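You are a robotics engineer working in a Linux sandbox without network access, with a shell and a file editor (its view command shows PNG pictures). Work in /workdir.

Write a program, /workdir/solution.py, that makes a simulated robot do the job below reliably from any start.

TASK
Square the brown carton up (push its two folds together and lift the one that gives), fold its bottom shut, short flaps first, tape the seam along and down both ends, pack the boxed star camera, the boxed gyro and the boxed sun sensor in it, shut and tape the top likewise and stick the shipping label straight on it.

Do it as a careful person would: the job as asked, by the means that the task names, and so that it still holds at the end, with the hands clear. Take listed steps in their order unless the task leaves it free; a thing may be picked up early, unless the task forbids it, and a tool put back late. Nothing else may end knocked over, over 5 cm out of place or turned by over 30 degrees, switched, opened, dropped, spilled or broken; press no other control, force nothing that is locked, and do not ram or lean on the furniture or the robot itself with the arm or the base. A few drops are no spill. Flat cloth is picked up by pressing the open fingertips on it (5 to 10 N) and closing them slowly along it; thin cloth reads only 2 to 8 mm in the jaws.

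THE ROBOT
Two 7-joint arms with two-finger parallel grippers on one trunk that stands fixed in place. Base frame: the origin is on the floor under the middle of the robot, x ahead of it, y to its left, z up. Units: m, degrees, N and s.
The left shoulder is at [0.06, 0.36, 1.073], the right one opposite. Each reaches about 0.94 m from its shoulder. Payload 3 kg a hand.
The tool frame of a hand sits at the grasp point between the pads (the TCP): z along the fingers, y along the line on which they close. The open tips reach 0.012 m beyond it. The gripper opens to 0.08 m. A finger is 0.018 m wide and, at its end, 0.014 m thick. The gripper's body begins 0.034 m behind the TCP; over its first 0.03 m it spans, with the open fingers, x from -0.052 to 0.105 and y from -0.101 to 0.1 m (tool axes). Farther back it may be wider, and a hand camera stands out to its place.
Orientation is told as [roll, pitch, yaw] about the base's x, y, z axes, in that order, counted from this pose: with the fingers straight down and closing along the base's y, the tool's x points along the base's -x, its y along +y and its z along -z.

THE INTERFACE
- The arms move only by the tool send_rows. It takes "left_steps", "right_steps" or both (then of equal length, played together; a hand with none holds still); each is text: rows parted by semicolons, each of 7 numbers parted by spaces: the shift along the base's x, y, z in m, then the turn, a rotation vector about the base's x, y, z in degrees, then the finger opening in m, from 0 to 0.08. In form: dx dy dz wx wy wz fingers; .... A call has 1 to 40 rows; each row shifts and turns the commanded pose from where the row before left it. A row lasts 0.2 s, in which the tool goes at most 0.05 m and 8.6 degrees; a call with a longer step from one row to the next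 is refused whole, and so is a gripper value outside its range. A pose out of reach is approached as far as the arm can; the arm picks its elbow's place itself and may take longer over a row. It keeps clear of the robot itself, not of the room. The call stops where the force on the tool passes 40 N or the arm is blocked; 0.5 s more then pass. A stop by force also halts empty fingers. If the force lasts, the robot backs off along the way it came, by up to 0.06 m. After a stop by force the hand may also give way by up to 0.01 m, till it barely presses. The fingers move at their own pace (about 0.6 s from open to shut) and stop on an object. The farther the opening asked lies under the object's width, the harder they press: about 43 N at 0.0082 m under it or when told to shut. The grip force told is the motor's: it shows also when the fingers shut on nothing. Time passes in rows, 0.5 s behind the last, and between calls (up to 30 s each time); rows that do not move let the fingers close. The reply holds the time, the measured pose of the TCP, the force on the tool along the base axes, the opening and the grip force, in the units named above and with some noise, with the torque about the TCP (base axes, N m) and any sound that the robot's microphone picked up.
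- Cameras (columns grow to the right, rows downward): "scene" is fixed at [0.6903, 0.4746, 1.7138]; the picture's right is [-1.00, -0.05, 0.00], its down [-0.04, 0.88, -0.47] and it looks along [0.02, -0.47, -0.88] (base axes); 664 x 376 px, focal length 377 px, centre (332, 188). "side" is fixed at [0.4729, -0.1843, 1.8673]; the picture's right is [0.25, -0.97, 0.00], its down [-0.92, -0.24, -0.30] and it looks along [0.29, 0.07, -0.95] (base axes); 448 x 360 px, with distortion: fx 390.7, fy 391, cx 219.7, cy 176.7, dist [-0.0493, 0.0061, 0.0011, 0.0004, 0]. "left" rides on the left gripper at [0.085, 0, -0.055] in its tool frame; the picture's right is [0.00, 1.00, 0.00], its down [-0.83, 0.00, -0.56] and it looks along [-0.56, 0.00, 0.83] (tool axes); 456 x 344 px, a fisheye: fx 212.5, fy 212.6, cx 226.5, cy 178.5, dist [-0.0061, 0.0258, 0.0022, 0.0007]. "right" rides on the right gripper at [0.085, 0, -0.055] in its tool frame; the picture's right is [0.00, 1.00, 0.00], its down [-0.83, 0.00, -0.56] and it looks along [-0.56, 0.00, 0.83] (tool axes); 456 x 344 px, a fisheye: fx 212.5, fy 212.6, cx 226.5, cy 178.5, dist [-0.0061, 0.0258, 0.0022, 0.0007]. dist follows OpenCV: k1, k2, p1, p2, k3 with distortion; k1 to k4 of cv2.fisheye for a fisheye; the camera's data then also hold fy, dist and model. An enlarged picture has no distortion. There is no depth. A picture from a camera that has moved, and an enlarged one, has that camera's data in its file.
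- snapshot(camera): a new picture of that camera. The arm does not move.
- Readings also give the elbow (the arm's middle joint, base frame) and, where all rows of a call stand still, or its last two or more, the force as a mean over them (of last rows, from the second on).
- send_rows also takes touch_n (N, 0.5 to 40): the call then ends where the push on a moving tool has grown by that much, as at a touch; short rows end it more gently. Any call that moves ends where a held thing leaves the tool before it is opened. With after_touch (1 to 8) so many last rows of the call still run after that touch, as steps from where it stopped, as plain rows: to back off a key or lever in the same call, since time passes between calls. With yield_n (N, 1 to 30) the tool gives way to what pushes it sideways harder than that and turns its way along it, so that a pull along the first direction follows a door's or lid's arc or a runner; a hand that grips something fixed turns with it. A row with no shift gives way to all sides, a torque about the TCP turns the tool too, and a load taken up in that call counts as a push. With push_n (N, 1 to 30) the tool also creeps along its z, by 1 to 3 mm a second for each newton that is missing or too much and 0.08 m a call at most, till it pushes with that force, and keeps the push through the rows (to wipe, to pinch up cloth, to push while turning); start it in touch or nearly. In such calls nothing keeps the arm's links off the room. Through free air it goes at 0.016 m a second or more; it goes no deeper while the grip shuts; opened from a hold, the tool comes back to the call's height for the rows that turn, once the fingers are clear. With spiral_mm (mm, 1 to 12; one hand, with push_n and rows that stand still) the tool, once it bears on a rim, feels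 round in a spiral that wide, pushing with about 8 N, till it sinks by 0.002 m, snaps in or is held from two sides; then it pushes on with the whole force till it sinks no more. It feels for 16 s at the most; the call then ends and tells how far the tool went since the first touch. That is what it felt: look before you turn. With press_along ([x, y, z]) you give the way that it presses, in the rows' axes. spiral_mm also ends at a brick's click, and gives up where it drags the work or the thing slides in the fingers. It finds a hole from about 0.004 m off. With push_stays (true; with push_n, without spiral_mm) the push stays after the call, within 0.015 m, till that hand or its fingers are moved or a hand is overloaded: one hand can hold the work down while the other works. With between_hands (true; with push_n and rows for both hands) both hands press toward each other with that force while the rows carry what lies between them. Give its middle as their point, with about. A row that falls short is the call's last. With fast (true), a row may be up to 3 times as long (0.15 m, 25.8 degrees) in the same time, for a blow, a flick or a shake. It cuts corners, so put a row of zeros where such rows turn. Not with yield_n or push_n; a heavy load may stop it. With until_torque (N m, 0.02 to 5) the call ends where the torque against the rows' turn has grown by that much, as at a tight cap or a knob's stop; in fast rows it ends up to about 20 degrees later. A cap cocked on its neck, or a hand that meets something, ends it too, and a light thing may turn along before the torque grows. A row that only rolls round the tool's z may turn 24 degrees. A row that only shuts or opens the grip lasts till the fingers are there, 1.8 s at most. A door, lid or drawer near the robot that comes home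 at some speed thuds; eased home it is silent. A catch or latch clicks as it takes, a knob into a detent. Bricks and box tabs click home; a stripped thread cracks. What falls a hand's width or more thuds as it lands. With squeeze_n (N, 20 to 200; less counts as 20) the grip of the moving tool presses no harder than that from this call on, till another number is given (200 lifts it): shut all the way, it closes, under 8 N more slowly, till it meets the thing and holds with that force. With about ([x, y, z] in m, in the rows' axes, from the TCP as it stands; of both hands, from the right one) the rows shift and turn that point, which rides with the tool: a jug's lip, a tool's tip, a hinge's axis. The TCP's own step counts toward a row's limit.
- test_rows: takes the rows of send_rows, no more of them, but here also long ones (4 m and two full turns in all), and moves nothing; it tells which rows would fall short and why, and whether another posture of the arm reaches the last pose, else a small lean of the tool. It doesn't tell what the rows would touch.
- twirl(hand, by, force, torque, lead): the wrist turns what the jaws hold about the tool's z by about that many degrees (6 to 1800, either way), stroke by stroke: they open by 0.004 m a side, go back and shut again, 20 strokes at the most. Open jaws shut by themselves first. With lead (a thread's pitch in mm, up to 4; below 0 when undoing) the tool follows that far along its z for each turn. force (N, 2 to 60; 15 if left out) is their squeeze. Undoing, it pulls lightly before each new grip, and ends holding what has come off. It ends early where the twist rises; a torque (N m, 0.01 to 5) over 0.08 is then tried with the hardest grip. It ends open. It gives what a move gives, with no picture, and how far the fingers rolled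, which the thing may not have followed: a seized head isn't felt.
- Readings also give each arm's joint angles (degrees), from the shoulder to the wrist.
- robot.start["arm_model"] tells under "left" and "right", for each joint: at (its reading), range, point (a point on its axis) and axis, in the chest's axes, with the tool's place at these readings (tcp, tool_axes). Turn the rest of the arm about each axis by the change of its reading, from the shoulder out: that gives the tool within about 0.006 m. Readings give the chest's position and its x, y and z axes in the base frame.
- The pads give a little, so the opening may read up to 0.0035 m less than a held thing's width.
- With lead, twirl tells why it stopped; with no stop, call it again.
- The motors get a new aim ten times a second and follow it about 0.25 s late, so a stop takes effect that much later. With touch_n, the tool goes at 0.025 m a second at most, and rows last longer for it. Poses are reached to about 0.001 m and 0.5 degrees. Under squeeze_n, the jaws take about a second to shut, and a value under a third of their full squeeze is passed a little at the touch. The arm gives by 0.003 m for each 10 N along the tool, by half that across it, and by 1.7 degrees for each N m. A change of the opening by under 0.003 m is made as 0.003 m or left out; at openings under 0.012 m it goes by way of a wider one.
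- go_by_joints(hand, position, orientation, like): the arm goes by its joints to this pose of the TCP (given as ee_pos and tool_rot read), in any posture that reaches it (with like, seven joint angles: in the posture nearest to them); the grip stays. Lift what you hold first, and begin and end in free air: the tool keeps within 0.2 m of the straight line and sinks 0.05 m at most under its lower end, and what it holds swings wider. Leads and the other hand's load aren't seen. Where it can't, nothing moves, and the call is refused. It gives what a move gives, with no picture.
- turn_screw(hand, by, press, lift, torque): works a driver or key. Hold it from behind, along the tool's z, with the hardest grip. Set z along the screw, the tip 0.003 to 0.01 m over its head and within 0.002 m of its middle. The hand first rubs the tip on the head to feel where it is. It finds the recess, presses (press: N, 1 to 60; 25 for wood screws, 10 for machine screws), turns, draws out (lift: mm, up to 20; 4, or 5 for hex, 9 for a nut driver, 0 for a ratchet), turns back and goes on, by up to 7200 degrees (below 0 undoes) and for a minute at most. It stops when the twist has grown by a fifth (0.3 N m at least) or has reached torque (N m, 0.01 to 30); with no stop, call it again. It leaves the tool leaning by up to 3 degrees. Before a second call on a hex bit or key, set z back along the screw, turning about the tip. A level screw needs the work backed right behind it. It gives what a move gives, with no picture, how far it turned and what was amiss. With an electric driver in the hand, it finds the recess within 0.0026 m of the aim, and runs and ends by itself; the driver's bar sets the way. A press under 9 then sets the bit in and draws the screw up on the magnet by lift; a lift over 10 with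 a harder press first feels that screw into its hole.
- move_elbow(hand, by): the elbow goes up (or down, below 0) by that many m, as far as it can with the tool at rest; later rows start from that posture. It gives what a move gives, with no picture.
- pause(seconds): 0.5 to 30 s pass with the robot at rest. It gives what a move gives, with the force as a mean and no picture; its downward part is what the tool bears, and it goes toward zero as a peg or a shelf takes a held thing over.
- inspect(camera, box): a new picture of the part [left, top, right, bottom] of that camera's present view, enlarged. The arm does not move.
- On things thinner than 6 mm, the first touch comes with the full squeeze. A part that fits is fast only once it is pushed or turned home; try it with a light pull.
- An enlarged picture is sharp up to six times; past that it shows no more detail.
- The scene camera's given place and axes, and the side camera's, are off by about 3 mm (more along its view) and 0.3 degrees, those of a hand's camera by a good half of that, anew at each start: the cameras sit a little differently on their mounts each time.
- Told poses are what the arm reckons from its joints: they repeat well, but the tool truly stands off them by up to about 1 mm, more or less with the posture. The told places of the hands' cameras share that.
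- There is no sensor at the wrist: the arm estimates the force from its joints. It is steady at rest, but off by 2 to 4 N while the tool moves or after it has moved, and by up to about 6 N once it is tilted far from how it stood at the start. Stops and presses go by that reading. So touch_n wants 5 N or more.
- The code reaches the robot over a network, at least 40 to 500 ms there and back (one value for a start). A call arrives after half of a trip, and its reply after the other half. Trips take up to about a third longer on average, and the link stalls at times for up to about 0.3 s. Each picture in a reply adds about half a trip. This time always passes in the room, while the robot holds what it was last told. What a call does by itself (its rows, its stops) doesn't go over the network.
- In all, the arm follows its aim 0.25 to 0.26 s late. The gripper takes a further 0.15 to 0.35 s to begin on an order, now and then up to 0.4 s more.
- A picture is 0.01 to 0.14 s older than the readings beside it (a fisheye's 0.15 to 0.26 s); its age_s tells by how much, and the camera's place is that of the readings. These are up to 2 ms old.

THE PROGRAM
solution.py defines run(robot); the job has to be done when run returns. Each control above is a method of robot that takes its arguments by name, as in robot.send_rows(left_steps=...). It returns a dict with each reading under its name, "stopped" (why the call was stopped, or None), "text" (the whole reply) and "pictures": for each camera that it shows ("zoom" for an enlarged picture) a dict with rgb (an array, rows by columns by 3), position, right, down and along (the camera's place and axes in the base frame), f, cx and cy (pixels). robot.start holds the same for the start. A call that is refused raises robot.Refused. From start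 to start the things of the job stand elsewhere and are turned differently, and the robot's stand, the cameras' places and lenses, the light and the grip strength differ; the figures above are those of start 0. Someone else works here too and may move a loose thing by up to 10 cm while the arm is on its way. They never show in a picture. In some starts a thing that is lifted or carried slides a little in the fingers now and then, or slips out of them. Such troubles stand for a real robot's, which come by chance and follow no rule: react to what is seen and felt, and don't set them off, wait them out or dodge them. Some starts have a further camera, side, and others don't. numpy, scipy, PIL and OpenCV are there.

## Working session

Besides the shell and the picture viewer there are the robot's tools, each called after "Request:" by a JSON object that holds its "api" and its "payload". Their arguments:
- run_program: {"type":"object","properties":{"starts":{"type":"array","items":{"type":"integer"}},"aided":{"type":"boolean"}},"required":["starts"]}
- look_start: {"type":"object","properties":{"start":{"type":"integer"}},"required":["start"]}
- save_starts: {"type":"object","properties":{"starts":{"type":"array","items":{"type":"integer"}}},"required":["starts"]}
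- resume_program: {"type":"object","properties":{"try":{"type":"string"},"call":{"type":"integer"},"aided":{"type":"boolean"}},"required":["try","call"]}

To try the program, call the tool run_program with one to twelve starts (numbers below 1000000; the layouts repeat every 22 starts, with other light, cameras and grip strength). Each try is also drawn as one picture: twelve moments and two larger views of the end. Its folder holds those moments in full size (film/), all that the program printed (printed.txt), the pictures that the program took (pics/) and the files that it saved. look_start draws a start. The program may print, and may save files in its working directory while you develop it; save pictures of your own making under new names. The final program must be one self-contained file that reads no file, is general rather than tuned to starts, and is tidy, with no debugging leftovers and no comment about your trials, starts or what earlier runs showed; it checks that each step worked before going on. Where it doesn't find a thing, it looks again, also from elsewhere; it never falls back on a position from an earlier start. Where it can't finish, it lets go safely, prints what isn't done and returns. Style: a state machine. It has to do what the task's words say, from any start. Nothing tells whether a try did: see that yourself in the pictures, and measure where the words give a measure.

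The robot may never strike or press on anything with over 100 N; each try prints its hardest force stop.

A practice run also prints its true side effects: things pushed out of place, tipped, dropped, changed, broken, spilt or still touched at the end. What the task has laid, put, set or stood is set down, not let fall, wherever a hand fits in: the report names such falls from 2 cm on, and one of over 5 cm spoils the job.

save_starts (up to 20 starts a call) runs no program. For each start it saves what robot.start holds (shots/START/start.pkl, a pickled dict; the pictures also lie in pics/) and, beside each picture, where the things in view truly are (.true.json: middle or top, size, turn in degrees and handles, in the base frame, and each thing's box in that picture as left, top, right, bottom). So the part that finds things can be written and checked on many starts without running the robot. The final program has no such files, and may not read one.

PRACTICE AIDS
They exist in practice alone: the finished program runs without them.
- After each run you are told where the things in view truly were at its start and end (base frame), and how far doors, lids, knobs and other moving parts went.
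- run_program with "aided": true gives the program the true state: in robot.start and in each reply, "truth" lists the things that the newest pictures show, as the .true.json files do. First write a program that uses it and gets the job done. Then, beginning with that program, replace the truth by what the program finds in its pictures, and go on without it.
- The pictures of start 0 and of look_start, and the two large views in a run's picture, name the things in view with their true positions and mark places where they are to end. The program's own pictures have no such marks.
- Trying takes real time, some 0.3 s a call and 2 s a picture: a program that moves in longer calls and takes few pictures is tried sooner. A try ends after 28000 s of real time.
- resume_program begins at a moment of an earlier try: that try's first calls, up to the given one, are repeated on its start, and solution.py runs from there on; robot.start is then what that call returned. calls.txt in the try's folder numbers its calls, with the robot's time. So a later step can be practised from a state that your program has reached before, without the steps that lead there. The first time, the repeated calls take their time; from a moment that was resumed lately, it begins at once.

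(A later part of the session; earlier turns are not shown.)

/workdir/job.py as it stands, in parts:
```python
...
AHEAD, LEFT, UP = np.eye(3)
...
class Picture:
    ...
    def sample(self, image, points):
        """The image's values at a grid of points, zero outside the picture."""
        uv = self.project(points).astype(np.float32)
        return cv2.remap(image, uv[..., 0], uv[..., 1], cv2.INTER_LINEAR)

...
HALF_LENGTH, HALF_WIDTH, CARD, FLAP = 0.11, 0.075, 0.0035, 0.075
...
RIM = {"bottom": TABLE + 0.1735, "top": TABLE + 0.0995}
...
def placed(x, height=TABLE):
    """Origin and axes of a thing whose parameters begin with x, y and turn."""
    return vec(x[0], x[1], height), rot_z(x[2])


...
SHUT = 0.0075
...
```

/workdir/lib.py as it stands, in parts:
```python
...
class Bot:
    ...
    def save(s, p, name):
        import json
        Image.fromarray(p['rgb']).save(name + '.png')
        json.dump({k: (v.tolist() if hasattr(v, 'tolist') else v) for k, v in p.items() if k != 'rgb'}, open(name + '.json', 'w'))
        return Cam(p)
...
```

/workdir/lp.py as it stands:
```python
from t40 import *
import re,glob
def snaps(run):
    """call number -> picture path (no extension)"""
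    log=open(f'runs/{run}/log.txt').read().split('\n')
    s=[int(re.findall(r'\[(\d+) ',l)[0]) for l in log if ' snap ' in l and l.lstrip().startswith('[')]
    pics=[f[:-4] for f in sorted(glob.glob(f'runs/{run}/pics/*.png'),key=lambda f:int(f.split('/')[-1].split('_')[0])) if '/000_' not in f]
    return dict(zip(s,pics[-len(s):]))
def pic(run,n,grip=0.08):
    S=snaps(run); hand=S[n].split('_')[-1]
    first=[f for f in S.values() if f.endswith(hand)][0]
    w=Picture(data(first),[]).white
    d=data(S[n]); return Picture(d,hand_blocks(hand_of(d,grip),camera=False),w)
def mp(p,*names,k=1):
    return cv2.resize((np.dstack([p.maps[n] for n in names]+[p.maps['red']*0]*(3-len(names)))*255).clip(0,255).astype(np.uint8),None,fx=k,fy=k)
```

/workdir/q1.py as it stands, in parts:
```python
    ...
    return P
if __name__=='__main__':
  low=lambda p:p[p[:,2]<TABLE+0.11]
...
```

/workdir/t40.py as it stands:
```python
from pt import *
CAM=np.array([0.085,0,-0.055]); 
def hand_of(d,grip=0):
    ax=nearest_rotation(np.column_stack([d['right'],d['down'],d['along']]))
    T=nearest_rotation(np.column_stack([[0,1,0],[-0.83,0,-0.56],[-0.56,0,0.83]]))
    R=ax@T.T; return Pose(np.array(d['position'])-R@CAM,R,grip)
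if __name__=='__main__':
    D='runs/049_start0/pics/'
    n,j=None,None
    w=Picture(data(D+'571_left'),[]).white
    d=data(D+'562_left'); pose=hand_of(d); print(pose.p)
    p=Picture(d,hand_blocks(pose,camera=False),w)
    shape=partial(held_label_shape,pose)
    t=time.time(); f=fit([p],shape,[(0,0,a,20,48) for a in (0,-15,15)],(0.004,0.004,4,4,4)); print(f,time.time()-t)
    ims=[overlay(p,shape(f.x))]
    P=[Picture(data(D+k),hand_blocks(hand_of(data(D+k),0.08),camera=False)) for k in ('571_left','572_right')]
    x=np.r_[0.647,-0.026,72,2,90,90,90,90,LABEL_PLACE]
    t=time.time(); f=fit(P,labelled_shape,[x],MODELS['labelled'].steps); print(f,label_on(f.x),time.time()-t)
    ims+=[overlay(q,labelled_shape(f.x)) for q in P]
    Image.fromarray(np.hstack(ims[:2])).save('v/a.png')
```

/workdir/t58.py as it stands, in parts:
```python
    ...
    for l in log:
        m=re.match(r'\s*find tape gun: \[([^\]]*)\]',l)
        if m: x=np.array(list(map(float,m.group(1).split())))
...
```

Request:
{"api": "run_program", "payload": {"starts": [1,4,10,12,13,17,6,21], "aided": true}}

```text
start 1: the program ran to its end; ended at 1183 s after 586 calls; force stops 0; side effects: none; picture: runs/056_start1/film.png
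truly, at the start (base frame, m): brown carton middle [0.725, 0.125, 0.742], turned -103.0 degrees; boxed star camera middle [0.732, -0.48, 0.761], turned -41.0 degrees; brown carton inside top [0.681, 0.136, 0.818], turned -103.0 degrees; boxed gyro middle [0.604, 0.357, 0.76], turned 165.0 degrees; boxed sun sensor middle [0.915, 0.281, 0.756], turned 58.0 degrees; shipping label middle [0.782, 0.42, 0.815], turned -92.0 degrees; red tape gun middle [0.697, -0.212, 0.769], turned 4.0 degrees; brown carton back wall middle [0.69, -0.021, 0.751], turned to 178.0 degrees (shut 90.0, open 0.0); brown carton back bottom flap middle [0.603, 0.0, 0.751], turned to 0.0 degrees (shut 90.0, open 0.0); brown carton back top flap middle [0.776, -0.041, 0.751], turned to 0.0 degrees (shut 90.0, open 0.0); brown carton left bottom flap middle [0.65, 0.179, 0.748], turned to 0.0 degrees (shut 90.0, open 0.0); brown carton front bottom flap middle [0.638, 0.146, 0.742], turned to 0.0 degrees (shut 90.0, open 0.0); brown carton front top flap middle [0.811, 0.105, 0.742], turned to 0.0 degrees (shut 90.0, open 0.0); brown carton left wall middle [0.733, 0.159, 0.748], turned to 2.0 degrees (shut 90.0, open 0.0); brown carton left top flap middle [0.815, 0.14, 0.748], turned to 0.0 degrees (shut 90.0, open 0.0); leaflet middle [1.026, -0.022, 0.873], turned -82.0 degrees
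truly, at the end (base frame, m): brown carton middle [0.641, -0.077, 0.792], turned 163.0 degrees; boxed star camera middle [0.665, 0.019, 0.804], turned 74.0 degrees; brown carton inside top [0.663, -0.004, 0.748], turned 163.0 degrees; boxed gyro middle [0.671, 0.033, 0.763], turned -107.0 degrees; boxed sun sensor middle [0.651, -0.031, 0.761], turned -16.0 degrees; shipping label middle [0.782, 0.42, 0.815], turned -92.0 degrees; label feeder middle [0.808, 0.42, 0.777], turned -92.0 degrees; red tape gun middle [0.699, -0.21, 0.769], turned 5.0 degrees
truly, parts that move: brown carton back wall turns from 90 (shut) to 0 (open) degrees: 178 at the start, 46.4 to 178 on the way, 92.6 at the end; brown carton back bottom flap turns from 90 (shut) to 0 (open) degrees: 0 at the start, 0 to 90.4 on the way, 90 at the end; brown carton back top flap turns from 90 (shut) to 0 (open) degrees: 0 at the start, -63.4 to 90.3 on the way, 90.2 at the end; brown carton left bottom flap turns from 90 (shut) to 0 (open) degrees: 0 at the start, 0 to 154.3 on the way, 89.7 at the end; brown carton front bottom flap turns from 90 (shut) to 0 (open) degrees: 0 at the start, -1 to 90.3 on the way, 90 at the end; brown carton front top flap turns from 90 (shut) to 0 (open) degrees: 0 at the start, -63 to 90.4 on the way, 90.2 at the end; brown carton left wall turns from 90 (shut) to 0 (open) degrees: 2 at the start, 2 to 133.6 on the way, 87.4 at the end; brown carton left top flap turns from 90 (shut) to 0 (open) degrees: 0 at the start, 0 to 157.2 on the way, 91.5 at the end
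last state tape t=1182
tape: a pose is out of reach
tape: a pose is out of reach
Not done: top, label

start 4: the program ran to its end; ended at 783 s after 342 calls; force stops 0; side effects: none; picture: runs/056_start4/film.png
truly, at the start (base frame, m): brown carton middle [0.689, 0.081, 0.742], turned -82.0 degrees; boxed star camera middle [0.615, -0.478, 0.761], turned 3.0 degrees; brown carton inside top [0.645, 0.075, 0.818], turned -82.0 degrees; boxed gyro middle [0.706, 0.288, 0.76], turned 153.0 degrees; boxed sun sensor middle [0.817, 0.308, 0.756], turned -20.0 degrees; shipping label middle [0.689, 0.419, 0.815], turned -85.0 degrees; brown carton back bottom flap middle [0.623, -0.08, 0.751], turned to 0.0 degrees (shut 90.0, open 0.0); brown carton back wall middle [0.711, -0.067, 0.751], turned to 178.0 degrees (shut 90.0, open 0.0); red tape gun middle [0.71, -0.309, 0.769], turned 8.0 degrees; brown carton front bottom flap middle [0.601, 0.068, 0.742], turned to 0.0 degrees (shut 90.0, open 0.0); brown carton back top flap middle [0.799, -0.054, 0.751], turned to 0.0 degrees (shut 90.0, open 0.0); brown carton left bottom flap middle [0.6, 0.103, 0.748], turned to 0.0 degrees (shut 90.0, open 0.0); brown carton left wall middle [0.684, 0.116, 0.748], turned to 2.0 degrees (shut 90.0, open 0.0); label feeder middle [0.715, 0.422, 0.777], turned -85.0 degrees; brown carton front top flap middle [0.777, 0.094, 0.742], turned to 0.0 degrees (shut 90.0, open 0.0); brown carton left top flap middle [0.768, 0.128, 0.748], turned to 0.0 degrees (shut 90.0, open 0.0)
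truly, at the end (base frame, m): brown carton middle [0.628, -0.104, 0.792], turned 162.0 degrees; boxed star camera middle [0.655, -0.009, 0.804], turned 72.0 degrees; brown carton inside top [0.652, -0.031, 0.748], turned 162.0 degrees; boxed gyro middle [0.661, 0.006, 0.763], turned -108.0 degrees; boxed sun sensor middle [0.637, -0.058, 0.761], turned 162.0 degrees; shipping label middle [0.632, -0.054, 0.845], turned -110.0 degrees; label feeder middle [0.715, 0.422, 0.777], turned -85.0 degrees; red tape gun middle [0.712, -0.307, 0.769], turned 8.0 degrees; brown carton front top flap middle [0.64, -0.067, 0.843], turned to 90.4 degrees (shut 90.0, open 0.0)
truly, parts that move: brown carton back bottom flap turns from 90 (shut) to 0 (open) degrees: 0 at the start, 0 to 90.4 on the way, 90 at the end; brown carton back wall turns from 90 (shut) to 0 (open) degrees: 178 at the start, 46 to 178 on the way, 92.6 at the end; brown carton front bottom flap turns from 90 (shut) to 0 (open) degrees: 0 at the start, 0 to 90.3 on the way, 90 at the end; brown carton back top flap turns from 90 (shut) to 0 (open) degrees: 0 at the start, -63.7 to 90.4 on the way, 90.2 at the end; brown carton left bottom flap turns from 90 (shut) to 0 (open) degrees: 0 at the start, 0 to 152.4 on the way, 89.7 at the end; brown carton left wall turns from 90 (shut) to 0 (open) degrees: 2 at the start, 2 to 134 on the way, 87.4 at the end; brown carton front top flap turns from 90 (shut) to 0 (open) degrees: 0 at the start, -62.6 to 90.4 on the way, 90.4 at the end; brown carton left top flap turns from 90 (shut) to 0 (open) degrees: 0 at the start, 0 to 157.5 on the way, 92.2 at the end
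last state finish t=783
LABEL [ 0.6524 -0.0269 69.9375  5.4375 90.     90.     90.375  90.     -0.0308  0.0084 -0.2812] truth: brown carton inside [0.652, -0.031, 0.748] y162.0 tNone shipping label [0.632, -0.054, 0.845] y-110.0 t0

start 10: the program ran to its end; ended at 696 s after 355 calls; force stops 0; side effects: none; picture: runs/056_start10/film.png
truly, at the start (base frame, m): boxed star camera middle [0.798, -0.413, 0.761], turned 58.0 degrees; brown carton inside top [0.692, 0.115, 0.818], turned -90.0 degrees; boxed gyro middle [0.618, 0.314, 0.76], turned 36.0 degrees; boxed sun sensor middle [0.726, 0.311, 0.756], turned -169.0 degrees; shipping label middle [0.92, 0.433, 0.815], turned -112.0 degrees; brown carton back bottom flap middle [0.648, -0.035, 0.751], turned to 0.0 degrees (shut 90.0, open 0.0); brown carton left bottom flap middle [0.652, 0.15, 0.748], turned to 0.0 degrees (shut 90.0, open 0.0); brown carton front bottom flap middle [0.648, 0.115, 0.742], turned to 0.0 degrees (shut 90.0, open 0.0); brown carton back wall middle [0.737, -0.035, 0.751], turned to 178.0 degrees (shut 90.0, open 0.0); brown carton left wall middle [0.737, 0.15, 0.748], turned to 2.0 degrees (shut 90.0, open 0.0); red tape gun middle [0.777, -0.212, 0.769], turned 5.0 degrees
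truly, at the end (base frame, m): brown carton middle [0.63, -0.053, 0.792], turned 161.0 degrees; boxed star camera middle [0.655, 0.038, 0.804], turned 71.0 degrees; brown carton inside top [0.655, 0.019, 0.748], turned 161.0 degrees; boxed gyro middle [0.663, 0.056, 0.763], turned 71.0 degrees; boxed sun sensor middle [0.64, -0.01, 0.761], turned -19.0 degrees; shipping label middle [0.633, -0.002, 0.845], turned -109.0 degrees
truly, parts that move: brown carton back bottom flap turns from 90 (shut) to 0 (open) degrees: 0 at the start, 0 to 90.4 on the way, 90 at the end; brown carton left bottom flap turns from 90 (shut) to 0 (open) degrees: 0 at the start, 0 to 154.6 on the way, 89.7 at the end; brown carton front bottom flap turns from 90 (shut) to 0 (open) degrees: 0 at the start, -1.5 to 90.3 on the way, 90 at the end; brown carton back wall turns from 90 (shut) to 0 (open) degrees: 178 at the start, 46.5 to 178 on the way, 92.6 at the end; brown carton left wall turns from 90 (shut) to 0 (open) degrees: 2 at the start, 2 to 133.5 on the way, 87.4 at the end; brown carton left top flap turns from 90 (shut) to 0 (open) degrees: 0 at the start, 0 to 157.5 on the way, 92.1 at the end; brown carton front top flap turns from 90 (shut) to 0 (open) degrees: 0 at the start, -63.3 to 90.3 on the way, 90.3 at the end; brown carton back top flap turns from 90 (shut) to 0 (open) degrees: 0 at the start, -62.2 to 90.3 on the way, 90.2 at the end
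last state finish t=696
LABEL [ 0.6515  0.0249 71.125   5.5312 90.     90.     90.     90.     -0.0291  0.0116  0.0938] truth: brown carton inside [0.655, 0.019, 0.748] y161.0 tNone shipping label [0.633, -0.002, 0.845] y-109.0 t0

start 12: the program ran to its end; ended at 717 s after 360 calls; force stops 0; side effects: none; picture: runs/056_start12/film.png
truly, at the start (base frame, m): brown carton middle [0.704, 0.085, 0.742], turned -99.0 degrees; boxed star camera middle [0.769, -0.459, 0.761], turned -98.0 degrees; brown carton inside top [0.66, 0.093, 0.818], turned -99.0 degrees; boxed gyro middle [0.706, 0.288, 0.76], turned -85.0 degrees; boxed sun sensor middle [0.875, 0.275, 0.756], turned -145.0 degrees; shipping label middle [0.873, 0.45, 0.815], turned -68.0 degrees; red tape gun middle [0.73, -0.256, 0.769], turned 5.0 degrees; brown carton back wall middle [0.679, -0.062, 0.751], turned to 178.0 degrees (shut 90.0, open 0.0); brown carton left bottom flap middle [0.626, 0.134, 0.748], turned to 0.0 degrees (shut 90.0, open 0.0); brown carton back bottom flap middle [0.591, -0.048, 0.751], turned to 0.0 degrees (shut 90.0, open 0.0); brown carton back top flap middle [0.767, -0.077, 0.751], turned to 0.0 degrees (shut 90.0, open 0.0); brown carton left wall middle [0.709, 0.12, 0.748], turned to 2.0 degrees (shut 90.0, open 0.0); brown carton front bottom flap middle [0.616, 0.1, 0.742], turned to 0.0 degrees (shut 90.0, open 0.0); brown carton left top flap middle [0.793, 0.106, 0.748], turned to 0.0 degrees (shut 90.0, open 0.0); label feeder middle [0.897, 0.46, 0.777], turned -68.0 degrees; brown carton front top flap middle [0.791, 0.071, 0.742], turned to 0.0 degrees (shut 90.0, open 0.0)
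truly, at the end (base frame, m): brown carton middle [0.624, -0.103, 0.792], turned 161.0 degrees; boxed star camera middle [0.653, -0.01, 0.804], turned 72.0 degrees; brown carton inside top [0.649, -0.03, 0.748], turned 161.0 degrees; boxed gyro middle [0.657, 0.006, 0.763], turned 72.0 degrees; boxed sun sensor middle [0.636, -0.061, 0.761], turned 161.0 degrees; shipping label middle [0.627, -0.054, 0.845], turned -111.0 degrees; red tape gun middle [0.727, -0.255, 0.769], turned 5.0 degrees; brown carton front top flap middle [0.636, -0.067, 0.843], turned to 90.4 degrees (shut 90.0, open 0.0)
truly, parts that move: brown carton back wall turns from 90 (shut) to 0 (open) degrees: 178 at the start, 46.6 to 178 on the way, 92.6 at the end; brown carton left bottom flap turns from 90 (shut) to 0 (open) degrees: 0 at the start, 0 to 154.9 on the way, 89.7 at the end; brown carton back bottom flap turns from 90 (shut) to 0 (open) degrees: 0 at the start, 0 to 90.4 on the way, 90 at the end; brown carton back top flap turns from 90 (shut) to 0 (open) degrees: 0 at the start, -62.8 to 90.4 on the way, 90.2 at the end; brown carton left wall turns from 90 (shut) to 0 (open) degrees: 2 at the start, 2 to 133.4 on the way, 87.4 at the end; brown carton front bottom flap turns from 90 (shut) to 0 (open) degrees: 0 at the start, -2.9 to 90.3 on the way, 90 at the end; brown carton left top flap turns from 90 (shut) to 0 (open) degrees: 0 at the start, 0 to 157.2 on the way, 91.8 at the end; brown carton front top flap turns from 90 (shut) to 0 (open) degrees: 0 at the start, -63.1 to 90.4 on the way, 90.4 at the end
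last state finish t=717
LABEL [ 0.6455 -0.0291 70.375   4.5625 90.     90.     90.     90.     -0.0325  0.0103 -1.5   ] truth: brown carton inside [0.649, -0.03, 0.748] y161.0 tNone shipping label [0.627, -0.054, 0.845] y-111.0 t0

start 13: the program ran to its end; ended at 681 s after 338 calls; force stops 0; side effects: none; picture: runs/056_start13/film.png
truly, at the start (base frame, m): brown carton middle [0.669, 0.133, 0.742], turned -80.0 degrees; boxed star camera middle [0.643, -0.473, 0.761], turned -28.0 degrees; brown carton inside top [0.625, 0.126, 0.818], turned -80.0 degrees; boxed gyro middle [0.867, 0.264, 0.76], turned -47.0 degrees; boxed sun sensor middle [0.618, 0.309, 0.756], turned -154.0 degrees; shipping label middle [0.832, 0.411, 0.815], turned -107.0 degrees; brown carton back bottom flap middle [0.607, -0.03, 0.751], turned to 0.0 degrees (shut 90.0, open 0.0); brown carton back wall middle [0.694, -0.015, 0.751], turned to 178.0 degrees (shut 90.0, open 0.0); red tape gun middle [0.781, -0.274, 0.769], turned 12.0 degrees; brown carton back top flap middle [0.782, 0.0, 0.751], turned to 0.0 degrees (shut 90.0, open 0.0); brown carton left bottom flap middle [0.58, 0.154, 0.748], turned to 0.0 degrees (shut 90.0, open 0.0); brown carton front bottom flap middle [0.582, 0.118, 0.742], turned to 0.0 degrees (shut 90.0, open 0.0); brown carton left wall middle [0.664, 0.168, 0.748], turned to 2.0 degrees (shut 90.0, open 0.0); brown carton left top flap middle [0.747, 0.182, 0.748], turned to 0.0 degrees (shut 90.0, open 0.0); brown carton front top flap middle [0.757, 0.148, 0.742], turned to 0.0 degrees (shut 90.0, open 0.0); label feeder middle [0.857, 0.403, 0.777], turned -107.0 degrees
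truly, at the end (base frame, m): brown carton middle [0.631, -0.104, 0.792], turned 162.0 degrees; boxed star camera middle [0.657, -0.013, 0.804], turned 72.0 degrees; brown carton inside top [0.654, -0.031, 0.748], turned 162.0 degrees; boxed gyro middle [0.661, 0.006, 0.763], turned 72.0 degrees; boxed sun sensor middle [0.641, -0.061, 0.761], turned -18.0 degrees; shipping label middle [0.632, -0.055, 0.845], turned -107.0 degrees; brown carton front top flap middle [0.642, -0.068, 0.843], turned to 90.3 degrees (shut 90.0, open 0.0); red tape gun middle [0.78, -0.272, 0.769], turned 12.0 degrees; label feeder middle [0.857, 0.404, 0.777], turned -107.0 degrees
truly, parts that move: brown carton back bottom flap turns from 90 (shut) to 0 (open) degrees: 0 at the start, 0 to 90.3 on the way, 90 at the end; brown carton back wall turns from 90 (shut) to 0 (open) degrees: 178 at the start, 47 to 178 on the way, 92.6 at the end; brown carton back top flap turns from 90 (shut) to 0 (open) degrees: 0 at the start, -62.6 to 90.4 on the way, 90.2 at the end; brown carton left bottom flap turns from 90 (shut) to 0 (open) degrees: 0 at the start, 0 to 157 on the way, 89.7 at the end; brown carton front bottom flap turns from 90 (shut) to 0 (open) degrees: 0 at the start, -1.9 to 90.4 on the way, 90 at the end; brown carton left wall turns from 90 (shut) to 0 (open) degrees: 2 at the start, 2 to 133 on the way, 87.4 at the end; brown carton left top flap turns from 90 (shut) to 0 (open) degrees: 0 at the start, 0 to 154.9 on the way, 90.4 at the end; brown carton front top flap turns from 90 (shut) to 0 (open) degrees: 0 at the start, -62.9 to 90.3 on the way, 90.3 at the end
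last state finish t=680
LABEL [ 0.6532 -0.0274 72.0625  4.9375 90.     90.     89.875  88.     -0.0341  0.0106  0.2812] truth: brown carton inside [0.654, -0.031, 0.748] y162.0 tNone shipping label [0.632, -0.055, 0.845] y-107.0 t0

start 17: the program ran to its end; ended at 986 s after 463 calls; force stops 0; side effects: none; picture: runs/056_start17/film.png
truly, at the start (base frame, m): brown carton middle [0.688, -0.114, 0.742], turned -107.0 degrees; boxed star camera middle [0.639, -0.566, 0.761], turned 137.0 degrees; brown carton inside top [0.645, -0.1, 0.818], turned -107.0 degrees; boxed gyro middle [0.923, -0.138, 0.76], turned 120.0 degrees; boxed sun sensor middle [0.75, 0.145, 0.756], turned -110.0 degrees; shipping label middle [0.907, 0.2, 0.815], turned -102.0 degrees; brown carton back bottom flap middle [0.559, -0.231, 0.751], turned to 0.0 degrees (shut 90.0, open 0.0); brown carton right bottom flap middle [0.552, -0.265, 0.744], turned to -0.0 degrees (shut 90.0, open 0.0); brown carton left bottom flap middle [0.617, -0.055, 0.748], turned to 0.0 degrees (shut 90.0, open 0.0); brown carton front bottom flap middle [0.603, -0.087, 0.742], turned to 0.0 degrees (shut 90.0, open 0.0); brown carton right wall middle [0.633, -0.291, 0.744], turned to 2.0 degrees (shut 90.0, open 0.0); brown carton back wall middle [0.643, -0.257, 0.751], turned to 178.0 degrees (shut 90.0, open 0.0); brown carton left wall middle [0.698, -0.08, 0.748], turned to 2.0 degrees (shut 90.0, open 0.0); brown carton left top flap middle [0.779, -0.105, 0.748], turned to 0.0 degrees (shut 90.0, open 0.0); brown carton back top flap middle [0.728, -0.283, 0.751], turned to 0.0 degrees (shut 90.0, open 0.0); brown carton front top flap middle [0.773, -0.14, 0.742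], turned to 0.0 degrees (shut 90.0, open 0.0)
truly, at the end (base frame, m): brown carton middle [0.621, -0.09, 0.866], turned -17.0 degrees; boxed star camera middle [0.639, -0.566, 0.761], turned 137.0 degrees; brown carton inside top [0.644, -0.017, 0.911], turned -17.0 degrees; boxed gyro middle [0.58, -0.45, 0.76], turned 45.0 degrees; boxed sun sensor middle [0.741, 0.355, 0.756], turned -91.0 degrees; shipping label middle [0.907, 0.2, 0.815], turned -102.0 degrees; brown carton front bottom flap middle [0.633, -0.053, 0.917], turned to 90.3 degrees (shut 90.0, open 0.0); brown carton back wall middle [0.673, 0.055, 0.866], turned to 92.6 degrees (shut 90.0, open 0.0)
truly, parts that move: brown carton back bottom flap turns from 90 (shut) to 0 (open) degrees: 0 at the start, 0 to 90.4 on the way, 90.3 at the end; brown carton right bottom flap turns from 90 (shut) to 0 (open) degrees: -0 at the start, -0 to 157 on the way, 91.5 at the end; brown carton left bottom flap turns from 90 (shut) to 0 (open) degrees: 0 at the start, 0 to 157.2 on the way, 91.5 at the end; brown carton front bottom flap turns from 90 (shut) to 0 (open) degrees: 0 at the start, -0.7 to 90.4 on the way, 90.3 at the end; brown carton right wall turns from 90 (shut) to 0 (open) degrees: 2 at the start, 2 to 133.6 on the way, 87.4 at the end; brown carton back wall turns from 90 (shut) to 0 (open) degrees: 178 at the start, 46.4 to 178 on the way, 92.6 at the end; brown carton left wall turns from 90 (shut) to 0 (open) degrees: 2 at the start, 2 to 133.6 on the way, 87.4 at the end; brown carton left top flap turns from 90 (shut) to 0 (open) degrees: 0 at the start, 0 to 0 on the way, 0 at the end
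last state tape t=986
Not done: bottom, gyro, sun sensor, star camera, top, label

start 6: the program ran to its end; ended at 491 s after 282 calls; force stops 0; side effects: none; picture: runs/056_start6/film.png
truly, at the start (base frame, m): brown carton middle [0.737, 0.115, 0.742], turned -90.0 degrees; boxed star camera middle [0.68, -0.398, 0.761], turned 142.0 degrees; brown carton inside top [0.692, 0.115, 0.818], turned -90.0 degrees; boxed gyro middle [0.656, 0.356, 0.76], turned -163.0 degrees; boxed sun sensor middle [0.916, 0.161, 0.756], turned 80.0 degrees; shipping label middle [0.792, 0.43, 0.815], turned -90.0 degrees; label feeder middle [0.818, 0.43, 0.777], turned -90.0 degrees; brown carton right bottom flap middle [0.652, -0.07, 0.744], turned to -0.0 degrees (shut 90.0, open 0.0); brown carton left bottom flap middle [0.652, 0.15, 0.748], turned to 0.0 degrees (shut 90.0, open 0.0); brown carton back bottom flap middle [0.648, -0.035, 0.751], turned to 0.0 degrees (shut 90.0, open 0.0); red tape gun middle [0.751, -0.248, 0.769], turned 5.0 degrees; brown carton right wall middle [0.737, -0.07, 0.744], turned to 2.0 degrees (shut 90.0, open 0.0); brown carton back wall middle [0.737, -0.035, 0.751], turned to 178.0 degrees (shut 90.0, open 0.0); brown carton left wall middle [0.737, 0.15, 0.748], turned to 2.0 degrees (shut 90.0, open 0.0); brown carton front bottom flap middle [0.648, 0.115, 0.742], turned to 0.0 degrees (shut 90.0, open 0.0); brown carton back top flap middle [0.826, -0.035, 0.751], turned to 0.0 degrees (shut 90.0, open 0.0)
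truly, at the end (base frame, m): brown carton middle [0.546, -0.001, 0.792], turned 88.0 degrees; boxed star camera middle [0.68, -0.398, 0.761], turned 142.0 degrees; brown carton inside top [0.623, -0.004, 0.748], turned 88.0 degrees; boxed gyro middle [0.66, -0.003, 0.764], turned 178.0 degrees; boxed sun sensor middle [0.946, 0.085, 0.756], turned 80.0 degrees; shipping label middle [0.792, 0.43, 0.815], turned -90.0 degrees; brown carton left top flap middle [0.618, -0.113, 0.877], turned to 0.0 degrees (shut 90.0, open 0.0); brown carton right top flap middle [0.627, 0.11, 0.877], turned to 1.4 degrees (shut 90.0, open 0.0); label feeder middle [0.818, 0.43, 0.777], turned -90.0 degrees; red tape gun middle [0.802, -0.457, 0.769], turned 0.0 degrees; brown carton left wall middle [0.618, -0.113, 0.792], turned to 87.4 degrees (shut 90.0, open 0.0); brown carton right wall middle [0.627, 0.111, 0.792], turned to 87.4 degrees (shut 90.0, open 0.0)
truly, parts that move: brown carton right bottom flap turns from 90 (shut) to 0 (open) degrees: -0 at the start, -0 to 159.1 on the way, 89.9 at the end; brown carton left bottom flap turns from 90 (shut) to 0 (open) degrees: 0 at the start, 0 to 154.3 on the way, 89.9 at the end; brown carton back bottom flap turns from 90 (shut) to 0 (open) degrees: 0 at the start, 0 to 90.4 on the way, 90.1 at the end; brown carton right wall turns from 90 (shut) to 0 (open) degrees: 2 at the start, 2 to 133.3 on the way, 87.4 at the end; brown carton back wall turns from 90 (shut) to 0 (open) degrees: 178 at the start, 46.7 to 178 on the way, 92.6 at the end; brown carton left wall turns from 90 (shut) to 0 (open) degrees: 2 at the start, 2 to 133.3 on the way, 87.4 at the end; brown carton front bottom flap turns from 90 (shut) to 0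 (open) degrees: 0 at the start, -1.4 to 90.3 on the way, 90.2 at the end; brown carton back top flap turns from 90 (shut) to 0 (open) degrees: 0 at the start, -63.4 to 2 on the way, -34.2 at the end
last state pack t=491
make_room: the fingers missed the sun sensor
pack: there is no way to grip the sun sensor
pack: there is no way to grip the sun sensor
pack: there is no way to grip the sun sensor
pack: there is no way to grip the sun sensor
pack: there is no way to grip the sun sensor
pack: there is no way to grip the sun sensor
pack: there is no way to grip the sun sensor
pack: there is no way to grip the sun sensor
Not done: sun sensor, star camera, top, label

start 21: the program ran to its end; ended at 854 s after 428 calls; force stops 1, the hardest at 40 N; side effects: none; picture: runs/056_start21/film.png
truly, at the start (base frame, m): boxed star camera middle [0.773, -0.475, 0.761], turned -121.0 degrees; brown carton inside top [0.648, 0.082, 0.818], turned -103.0 degrees; boxed gyro middle [0.749, 0.282, 0.76], turned 125.0 degrees; boxed sun sensor middle [0.912, 0.249, 0.756], turned -151.0 degrees; shipping label middle [0.709, 0.427, 0.815], turned -106.0 degrees; label feeder middle [0.734, 0.42, 0.777], turned -106.0 degrees; brown carton left bottom flap middle [0.616, 0.125, 0.748], turned to 0.0 degrees (shut 90.0, open 0.0); brown carton front bottom flap middle [0.605, 0.092, 0.742], turned to 0.0 degrees (shut 90.0, open 0.0); brown carton left wall middle [0.699, 0.106, 0.748], turned to 2.0 degrees (shut 90.0, open 0.0); brown carton back bottom flap middle [0.571, -0.054, 0.751], turned to 0.0 degrees (shut 90.0, open 0.0); brown carton right wall middle [0.65, -0.109, 0.744], turned to 2.0 degrees (shut 90.0, open 0.0); brown carton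 back wall middle [0.658, -0.074, 0.751], turned to 178.0 degrees (shut 90.0, open 0.0); brown carton left top flap middle [0.782, 0.087, 0.748], turned to 0.0 degrees (shut 90.0, open 0.0); brown carton front top flap middle [0.778, 0.052, 0.742], turned to 0.0 degrees (shut 90.0, open 0.0); brown carton back top flap middle [0.745, -0.094, 0.751], turned to 0.0 degrees (shut 90.0, open 0.0)
truly, at the end (base frame, m): brown carton middle [0.626, -0.083, 0.792], turned 161.0 degrees; boxed star camera middle [0.653, 0.01, 0.804], turned -109.0 degrees; brown carton inside top [0.651, -0.011, 0.748], turned 161.0 degrees; boxed gyro middle [0.66, 0.025, 0.763], turned -109.0 degrees; boxed sun sensor middle [0.636, -0.04, 0.761], turned -19.0 degrees; shipping label middle [0.629, -0.027, 0.845], turned -110.0 degrees; label feeder middle [0.734, 0.42, 0.777], turned -106.0 degrees
truly, parts that move: brown carton left bottom flap turns from 90 (shut) to 0 (open) degrees: 0 at the start, 0 to 158.2 on the way, 89.7 at the end; brown carton front bottom flap turns from 90 (shut) to 0 (open) degrees: 0 at the start, -2.2 to 90.4 on the way, 90 at the end; brown carton left wall turns from 90 (shut) to 0 (open) degrees: 2 at the start, 2 to 133.1 on the way, 87.4 at the end; brown carton back bottom flap turns from 90 (shut) to 0 (open) degrees: 0 at the start, 0 to 90.3 on the way, 90 at the end; brown carton right wall turns from 90 (shut) to 0 (open) degrees: 2 at the start, 2 to 133.1 on the way, 87.4 at the end; brown carton back wall turns from 90 (shut) to 0 (open) degrees: 178 at the start, 46.9 to 178 on the way, 92.6 at the end; brown carton left top flap turns from 90 (shut) to 0 (open) degrees: 0 at the start, 0 to 157.5 on the way, 92.1 at the end; brown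 carton front top flap turns from 90 (shut) to 0 (open) degrees: 0 at the start, -63.3 to 90.4 on the way, 90.3 at the end
last state finish t=854
tip_over: a pose is out of reach
pack: stopped in row 10 (left hand): the held thing left the tool; the commanded pose is now the measured one
take_label: stopped in row 1 (left hand): the force on the tool passed its limit at 40 N (the readings are from after the stop); the commanded pose is now the measured one
LABEL [ 0.6477 -0.0059 69.5625  6.2812 90.     90.     90.     90.9375 -0.0262  0.0122  0.6562] truth: brown carton inside [0.651, -0.011, 0.748] y161.0 tNone shipping label [0.629, -0.
```

```bash
cd /workdir; for r in 1 4 10 12 13 17 21 6; do echo == $r; grep -h "shares\|^[a-z_]*: \|slip tape" runs/056_start$r/log.txt | cut -c1-130; done
```

```text
== 1
    slip tape gun [0. 0. 0.] truth: red tape gun [0.799, -0.321, 0.814] y0.0 t0
    slip tape gun [0. 0. 0.] truth: red tape gun [0.847, -0.224, 1.008] y161.0 t90
    slip tape gun [0. 0. 0.] truth: red tape gun [0.799, -0.32, 0.814] y0.0 t0
    shares [1. 1. 1.]
    slip tape gun [0. 0. 0.] truth: red tape gun [0.85, -0.233, 0.935] y161.0 t90
    slip tape gun [0. 0. 0.] truth: red tape gun [0.696, -0.212, 0.812] y4.0 t1
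    shares [0.25 1.   1.  ]
    slip tape gun [0. 0. 0.] truth: red tape gun [0.851, -0.235, 0.935] y161.0 t90
    slip tape gun [0. 0. 0.] truth: red tape gun [0.696, -0.212, 0.813] y4.0 t1
    shares [0.33 1.   1.  ]
    slip tape gun [0. 0. 0.] truth: red tape gun [0.855, -0.233, 0.935] y161.0 t91
    slip tape gun [0. 0. 0.] truth: red tape gun [0.698, -0.212, 0.814] y4.0 t1
    shares [0.08 1.   1.  ]
    slip tape gun [0. 0. 0.] truth: red tape gun [0.858, -0.233, 0.936] y162.0 t90
    slip tape gun [0. 0. 0.] truth: red tape gun [0.695, -0.211, 0.815] y4.0 t0
    shares [0.33 1.   1.  ]
    slip tape gun [0. 0. 0.] truth: red tape gun [0.865, -0.231, 0.936] y162.0 t90
    slip tape gun [0. 0. 0.] truth: red tape gun [0.697, -0.212, 0.815] y4.0 t1
    shares [0.17 1.   1.  ]
    slip tape gun [0. 0. 0.] truth: red tape gun [0.865, -0.232, 0.936] y162.0 t90
    slip tape gun [0. 0. 0.] truth: red tape gun [0.696, -0.211, 0.815] y4.0 t1
    shares [0.25 1.   1.  ]
    slip tape gun [0. 0. 0.] truth: red tape gun [0.87, -0.23, 0.935] y163.0 t90
tape: a pose is out of reach
    slip tape gun [0. 0. 0.] truth: red tape gun [0.699, -0.211, 0.813] y5.0 t1
    slip tape gun [0. 0. 0.] truth: red tape gun [0.869, -0.23, 0.936] y163.0 t90
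tape: a pose is out of reach
    slip tape gun [0. 0. 0.] truth: red tape gun [0.697, -0.211, 0.813] y5.0 t1
== 4
    slip tape gun [0. 0. 0.] truth: red tape gun [0.708, -0.365, 0.814] y0.0 t0
    slip tape gun [0. 0. 0.] truth: red tape gun [0.84, -0.264, 1.008] y159.0 t90
    slip tape gun [0. 0. 0.] truth: red tape gun [0.709, -0.364, 0.814] y-1.0 t0
    shares [1. 1. 1.]
    slip tape gun [0. 0. 0.] truth: red tape gun [0.842, -0.269, 0.935] y161.0 t90
    slip tape gun [0. 0. 0.] truth: red tape gun [0.711, -0.31, 0.812] y7.0 t1
    shares [0.42 1.   1.  ]
== 10
    slip tape gun [0. 0. 0.] truth: red tape gun [0.798, -0.333, 0.814] y0.0 t0
    slip tape gun [0. 0. 0.] truth: red tape gun [0.842, -0.211, 1.009] y158.0 t90
    slip tape gun [0. 0. 0.] truth: red tape gun [0.798, -0.334, 0.813] y0.0 t0
    shares [1. 1. 1.]
    slip tape gun [0. 0. 0.] truth: red tape gun [0.851, -0.213, 0.937] y161.0 t90
    slip tape gun [0. 0. 0.] truth: red tape gun [0.778, -0.208, 0.813] y6.0 t0
    shares [1. 1. 1.]
== 12
    slip tape gun [0. 0. 0.] truth: red tape gun [0.743, -0.357, 0.814] y0.0 t0
    slip tape gun [0. 0. 0.] truth: red tape gun [0.831, -0.269, 1.004] y159.0 t90
    slip tape gun [0. 0. 0.] truth: red tape gun [0.743, -0.356, 0.812] y0.0 t2
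    shares [1. 1. 1.]
    slip tape gun [ 0.002  0.    -3.125] truth: red tape gun [0.841, -0.267, 0.932] y160.0 t90
    slip tape gun [0. 0. 0.] truth: red tape gun [0.725, -0.255, 0.812] y5.0 t1
    shares [0.58 1.   1.  ]
== 13
    slip tape gun [0. 0. 0.] truth: red tape gun [0.799, -0.331, 0.814] y0.0 t0
    slip tape gun [0. 0. 0.] truth: red tape gun [0.846, -0.26, 1.011] y159.0 t91
    slip tape gun [0. 0. 0.] truth: red tape gun [0.797, -0.332, 0.814] y0.0 t1
    shares [1. 1. 1.]
    slip tape gun [0. 0. 0.] truth: red tape gun [0.856, -0.261, 0.939] y162.0 t90
    slip tape gun [0. 0. 0.] truth: red tape gun [0.781, -0.273, 0.812] y12.0 t1
    shares [0.75 1.   1.  ]
== 17
    slip tape gun [0. 0. 0.] truth: red tape gun [0.838, -0.266, 1.008] y159.0 t90
    slip tape gun [ 0.    -0.002  7.   ] truth: red tape gun [0.868, -0.459, 0.807] y-2.0 t8
    shares [0. 1. 1.]
    slip tape gun [0. 0. 0.] truth: red tape gun [0.832, -0.266, 1.008] y156.0 t91
    slip tape gun [-0.008  -0.0039 11.125 ] truth: red tape gun [0.867, -0.456, 0.807] y-1.0 t9
    shares [0. 1. 1.]
    slip tape gun [0. 0. 0.] truth: red tape gun [0.832, -0.268, 1.007] y156.0 t90
    slip tape gun [0. 0. 0.] truth: red tape gun [0.867, -0.457, 0.812] y-2.0 t1
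    shares [0. 1. 1.]
    slip tape gun [0. 0. 0.] truth: red tape gun [0.84, -0.262, 1.007] y158.0 t90
    slip tape gun [ 0.     -0.0037  7.    ] truth: red tape gun [0.865, -0.458, 0.809] y-1.0 t6
    shares [0. 1. 1.]
    slip tape gun [0. 0. 0.] truth: red tape gun [0.839, -0.262, 1.008] y157.0 t91
    slip tape gun [-0.0009 -0.004   2.    ] truth: red tape gun [0.866, -0.458, 0.81] y-2.0 t6
    shares [0. 1. 1.]
    slip tape gun [0. 0. 0.] truth: red tape gun [0.844, -0.26, 1.006] y159.0 t90
    slip tape gun [ 0.0005 -0.0032  3.    ] truth: red tape gun [0.868, -0.457, 0.81] y-1.0 t5
    shares [0. 1. 1.]
    slip tape gun [0. 0. 0.] truth: red tape gun [0.847, -0.254, 1.007] y161.0 t90
    slip tape gun [ 0.0001 -0.0024  6.    ] truth: red tape gun [0.866, -0.457, 0.81] y-2.0 t5
    shares [0. 1. 1.]
    slip tape gun [0. 0. 0.] truth: red tape gun [0.85, -0.251, 1.008] y160.0 t91
    slip tape gun [ 0.0001 -0.003   4.    ] truth: red tape gun [0.869, -0.457, 0.81] y-2.0 t7
    shares [0. 1. 1.]
== 21
    slip tape gun [0. 0. 0.] truth: red tape gun [0.799, -0.337, 0.814] y0.0 t0
    slip tape gun [0. 0. 0.] truth: red tape gun [0.836, -0.249, 1.008] y153.0 t92
    slip tape gun [0.0004 0.     6.    ] truth: red tape gun [0.799, -0.335, 0.813] y0.0 t3
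    shares [1. 1. 1.]
tip_over: a pose is out of reach
pack: stopped in row 10 (left hand): the held thing left the tool; the commanded pose is now the measured one
    slip tape gun [0. 0. 0.] truth: red tape gun [0.839, -0.249, 0.936] y160.0 t90
    slip tape gun [0. 0. 0.] truth: red tape gun [0.801, -0.221, 0.813] y20.0 t1
    shares [0.58 1.   1.  ]
take_label: stopped in row 1 (left hand): the force on the tool passed its limit at 40 N (the readings are from after the stop); t
== 6
make_room: the fingers missed the sun sensor
    slip tape gun [0. 0. 0.] truth: red tape gun [0.802, -0.457, 0.814] y0.0 t0
    slip tape gun [0. 0. 0.] truth: red tape gun [0.841, -0.258, 1.007] y160.0 t90
    slip tape gun [0. 0. 0.] truth: red tape gun [0.8, -0.457, 0.813] y-1.0 t1
    shares [1. 1. 1.]
pack: there is no way to grip the sun sensor
pack: there is no way to grip the sun sensor
pack: there is no way to grip the sun sensor
pack: there is no way to grip the sun sensor
pack: there is no way to grip the sun sensor
pack: there is no way to grip the sun sensor
pack: there is no way to grip the sun sensor
pack: there is no way to grip the sun sensor
```

View /workdir/runs/056_start17/film.png

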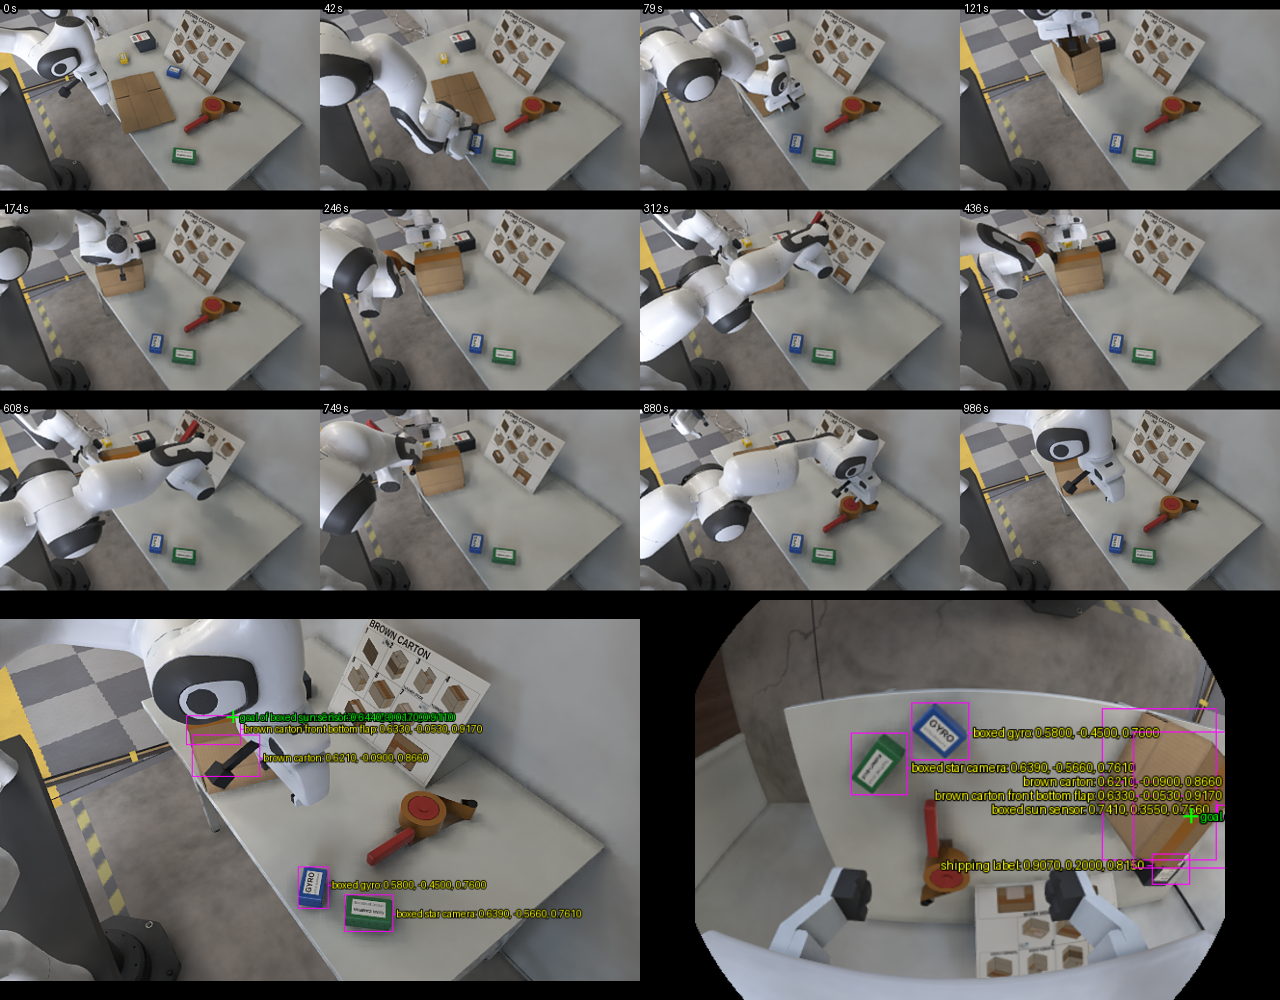

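```bash
cd /workdir; cat > t64.py <<'E'
from lp import *
import job,pickle,glob
class U(pickle.Unpickler):
    def find_class(s,m,n): return getattr(job,n) if m=='devjob' else super().find_class(m,n)
def checks(run):
    log=open(f'runs/{run}/log.txt').read().split('\n'); out=[]
    for i,l in enumerate(log):
        if 'shares' in l:
            calls=[int(re.findall(r'\[(\d+) ',m)[0]) for m in log[:i] if ' snap ' in m][-4:]
            f=[m for m in log[:i] if m.startswith('    find ')][-1]
            form=f.split()[1][:-1]; x=np.array(re.findall(r'\[([^\]]*)\]',f)[0].split(),float)
            out.append((calls,form,x,l))
    return out
def face(p,top,M,side,k=1500):
    ac,seam=M[:,0],M[:,1]
    u,v=np.meshgrid(np.arange(-0.1,0.1,1/k),np.arange(-0.015,0.095,1/k))
    P=top+seam*side*(HALF_LENGTH+CARD)+u[...,None]*ac-v[...,None]*UP
    im=(p.sample(p.rgb,P)).clip(0,255).astype(np.uint8).copy(); w=p.sample(p.maps['warmth'],P)
    w=cv2.cvtColor(((w-np.median(w))*600+128).clip(0,255).astype(np.uint8),cv2.COLOR_GRAY2RGB)
    for a in (-0.055,-0.01,0.01,0.055): cv2.line(w,(int((a+0.1)*k),int(0.025*k)),(int((a+0.1)*k),int(0.055*k)),(255,0,0),1)
    return np.hstack([im,w])
if __name__=='__main__':
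  ims=[]
  for run,i in [a.split(':') for a in sys.argv[1:]]:
    calls,form,x,l=checks(run)[int(i)]
    top,M=placed(x,RIM[form]+SHUT); p=pic(run,calls[-1]); print(run,calls,form,x,l)
    im=face(p,top,M,-1); cv2.putText(im,run+':'+i,(2,12),0,0.45,(255,255,0)); ims.append(im)
  if len(ims)%2: ims.append(ims[0]*0)
  Image.fromarray(np.vstack([np.hstack(ims[i:i+2]) for i in range(0,len(ims),2)])).save('v/a.png')
E
python3 t64.py 056_start17:0 056_start17:3 056_start1:0 056_start1:1 056_start4:0 056_start4:1 056_start10:1 056_start12:1 056_start21:1 054_start8:1
```

```text
056_start17 [126, 127, 129, 130] bottom [ 0.6481 -0.0174 67.625   1.125  90.     90.     90.     90.    ]     shares [0. 1. 1.]
056_start17 [266, 267, 269, 270] bottom [ 0.6504 -0.0167 68.6875 -1.4375 90.     90.     90.     90.    ]     shares [0. 1. 1.]
056_start1 [108, 109, 111, 112] bottom [ 0.6494  0.0121 70.25   -0.5625 90.     90.     90.     90.    ]     shares [1. 1. 1.]
056_start1 [283, 284, 286, 287] top [ 0.6513  0.0009 71.5     4.2188 90.     90.     90.     88.5   ]     shares [0.25 1.   1.  ]
056_start4 [122, 123, 125, 126] bottom [ 0.6546 -0.0136 68.8125  0.9375 90.     90.     90.     90.    ]     shares [1. 1. 1.]
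056_start4 [295, 296, 298, 299] top [ 0.651  -0.0275 70.      5.5938 90.     90.     90.375  90.    ]     shares [0.42 1.   1.  ]
056_start10 [308, 309, 311, 312] top [ 0.6515  0.0249 69.875   5.5312 90.     90.     90.     90.    ]     shares [1. 1. 1.]
056_start12 [313, 314, 316, 317] top [ 0.6455 -0.0292 70.125   4.8438 90.     90.     90.     90.    ]     shares [0.58 1.   1.  ]
056_start21 [362, 363, 365, 366] top [ 0.647  -0.0076 70.5     5.9688 90.     90.     90.     90.    ]     shares [0.58 1.   1.  ]
054_start8 [302, 303, 305, 306] top [ 0.6493 -0.0255 70.4375  5.4375 90.     90.     90.     90.    ]     shares [0.42 1.   1.  ]
```

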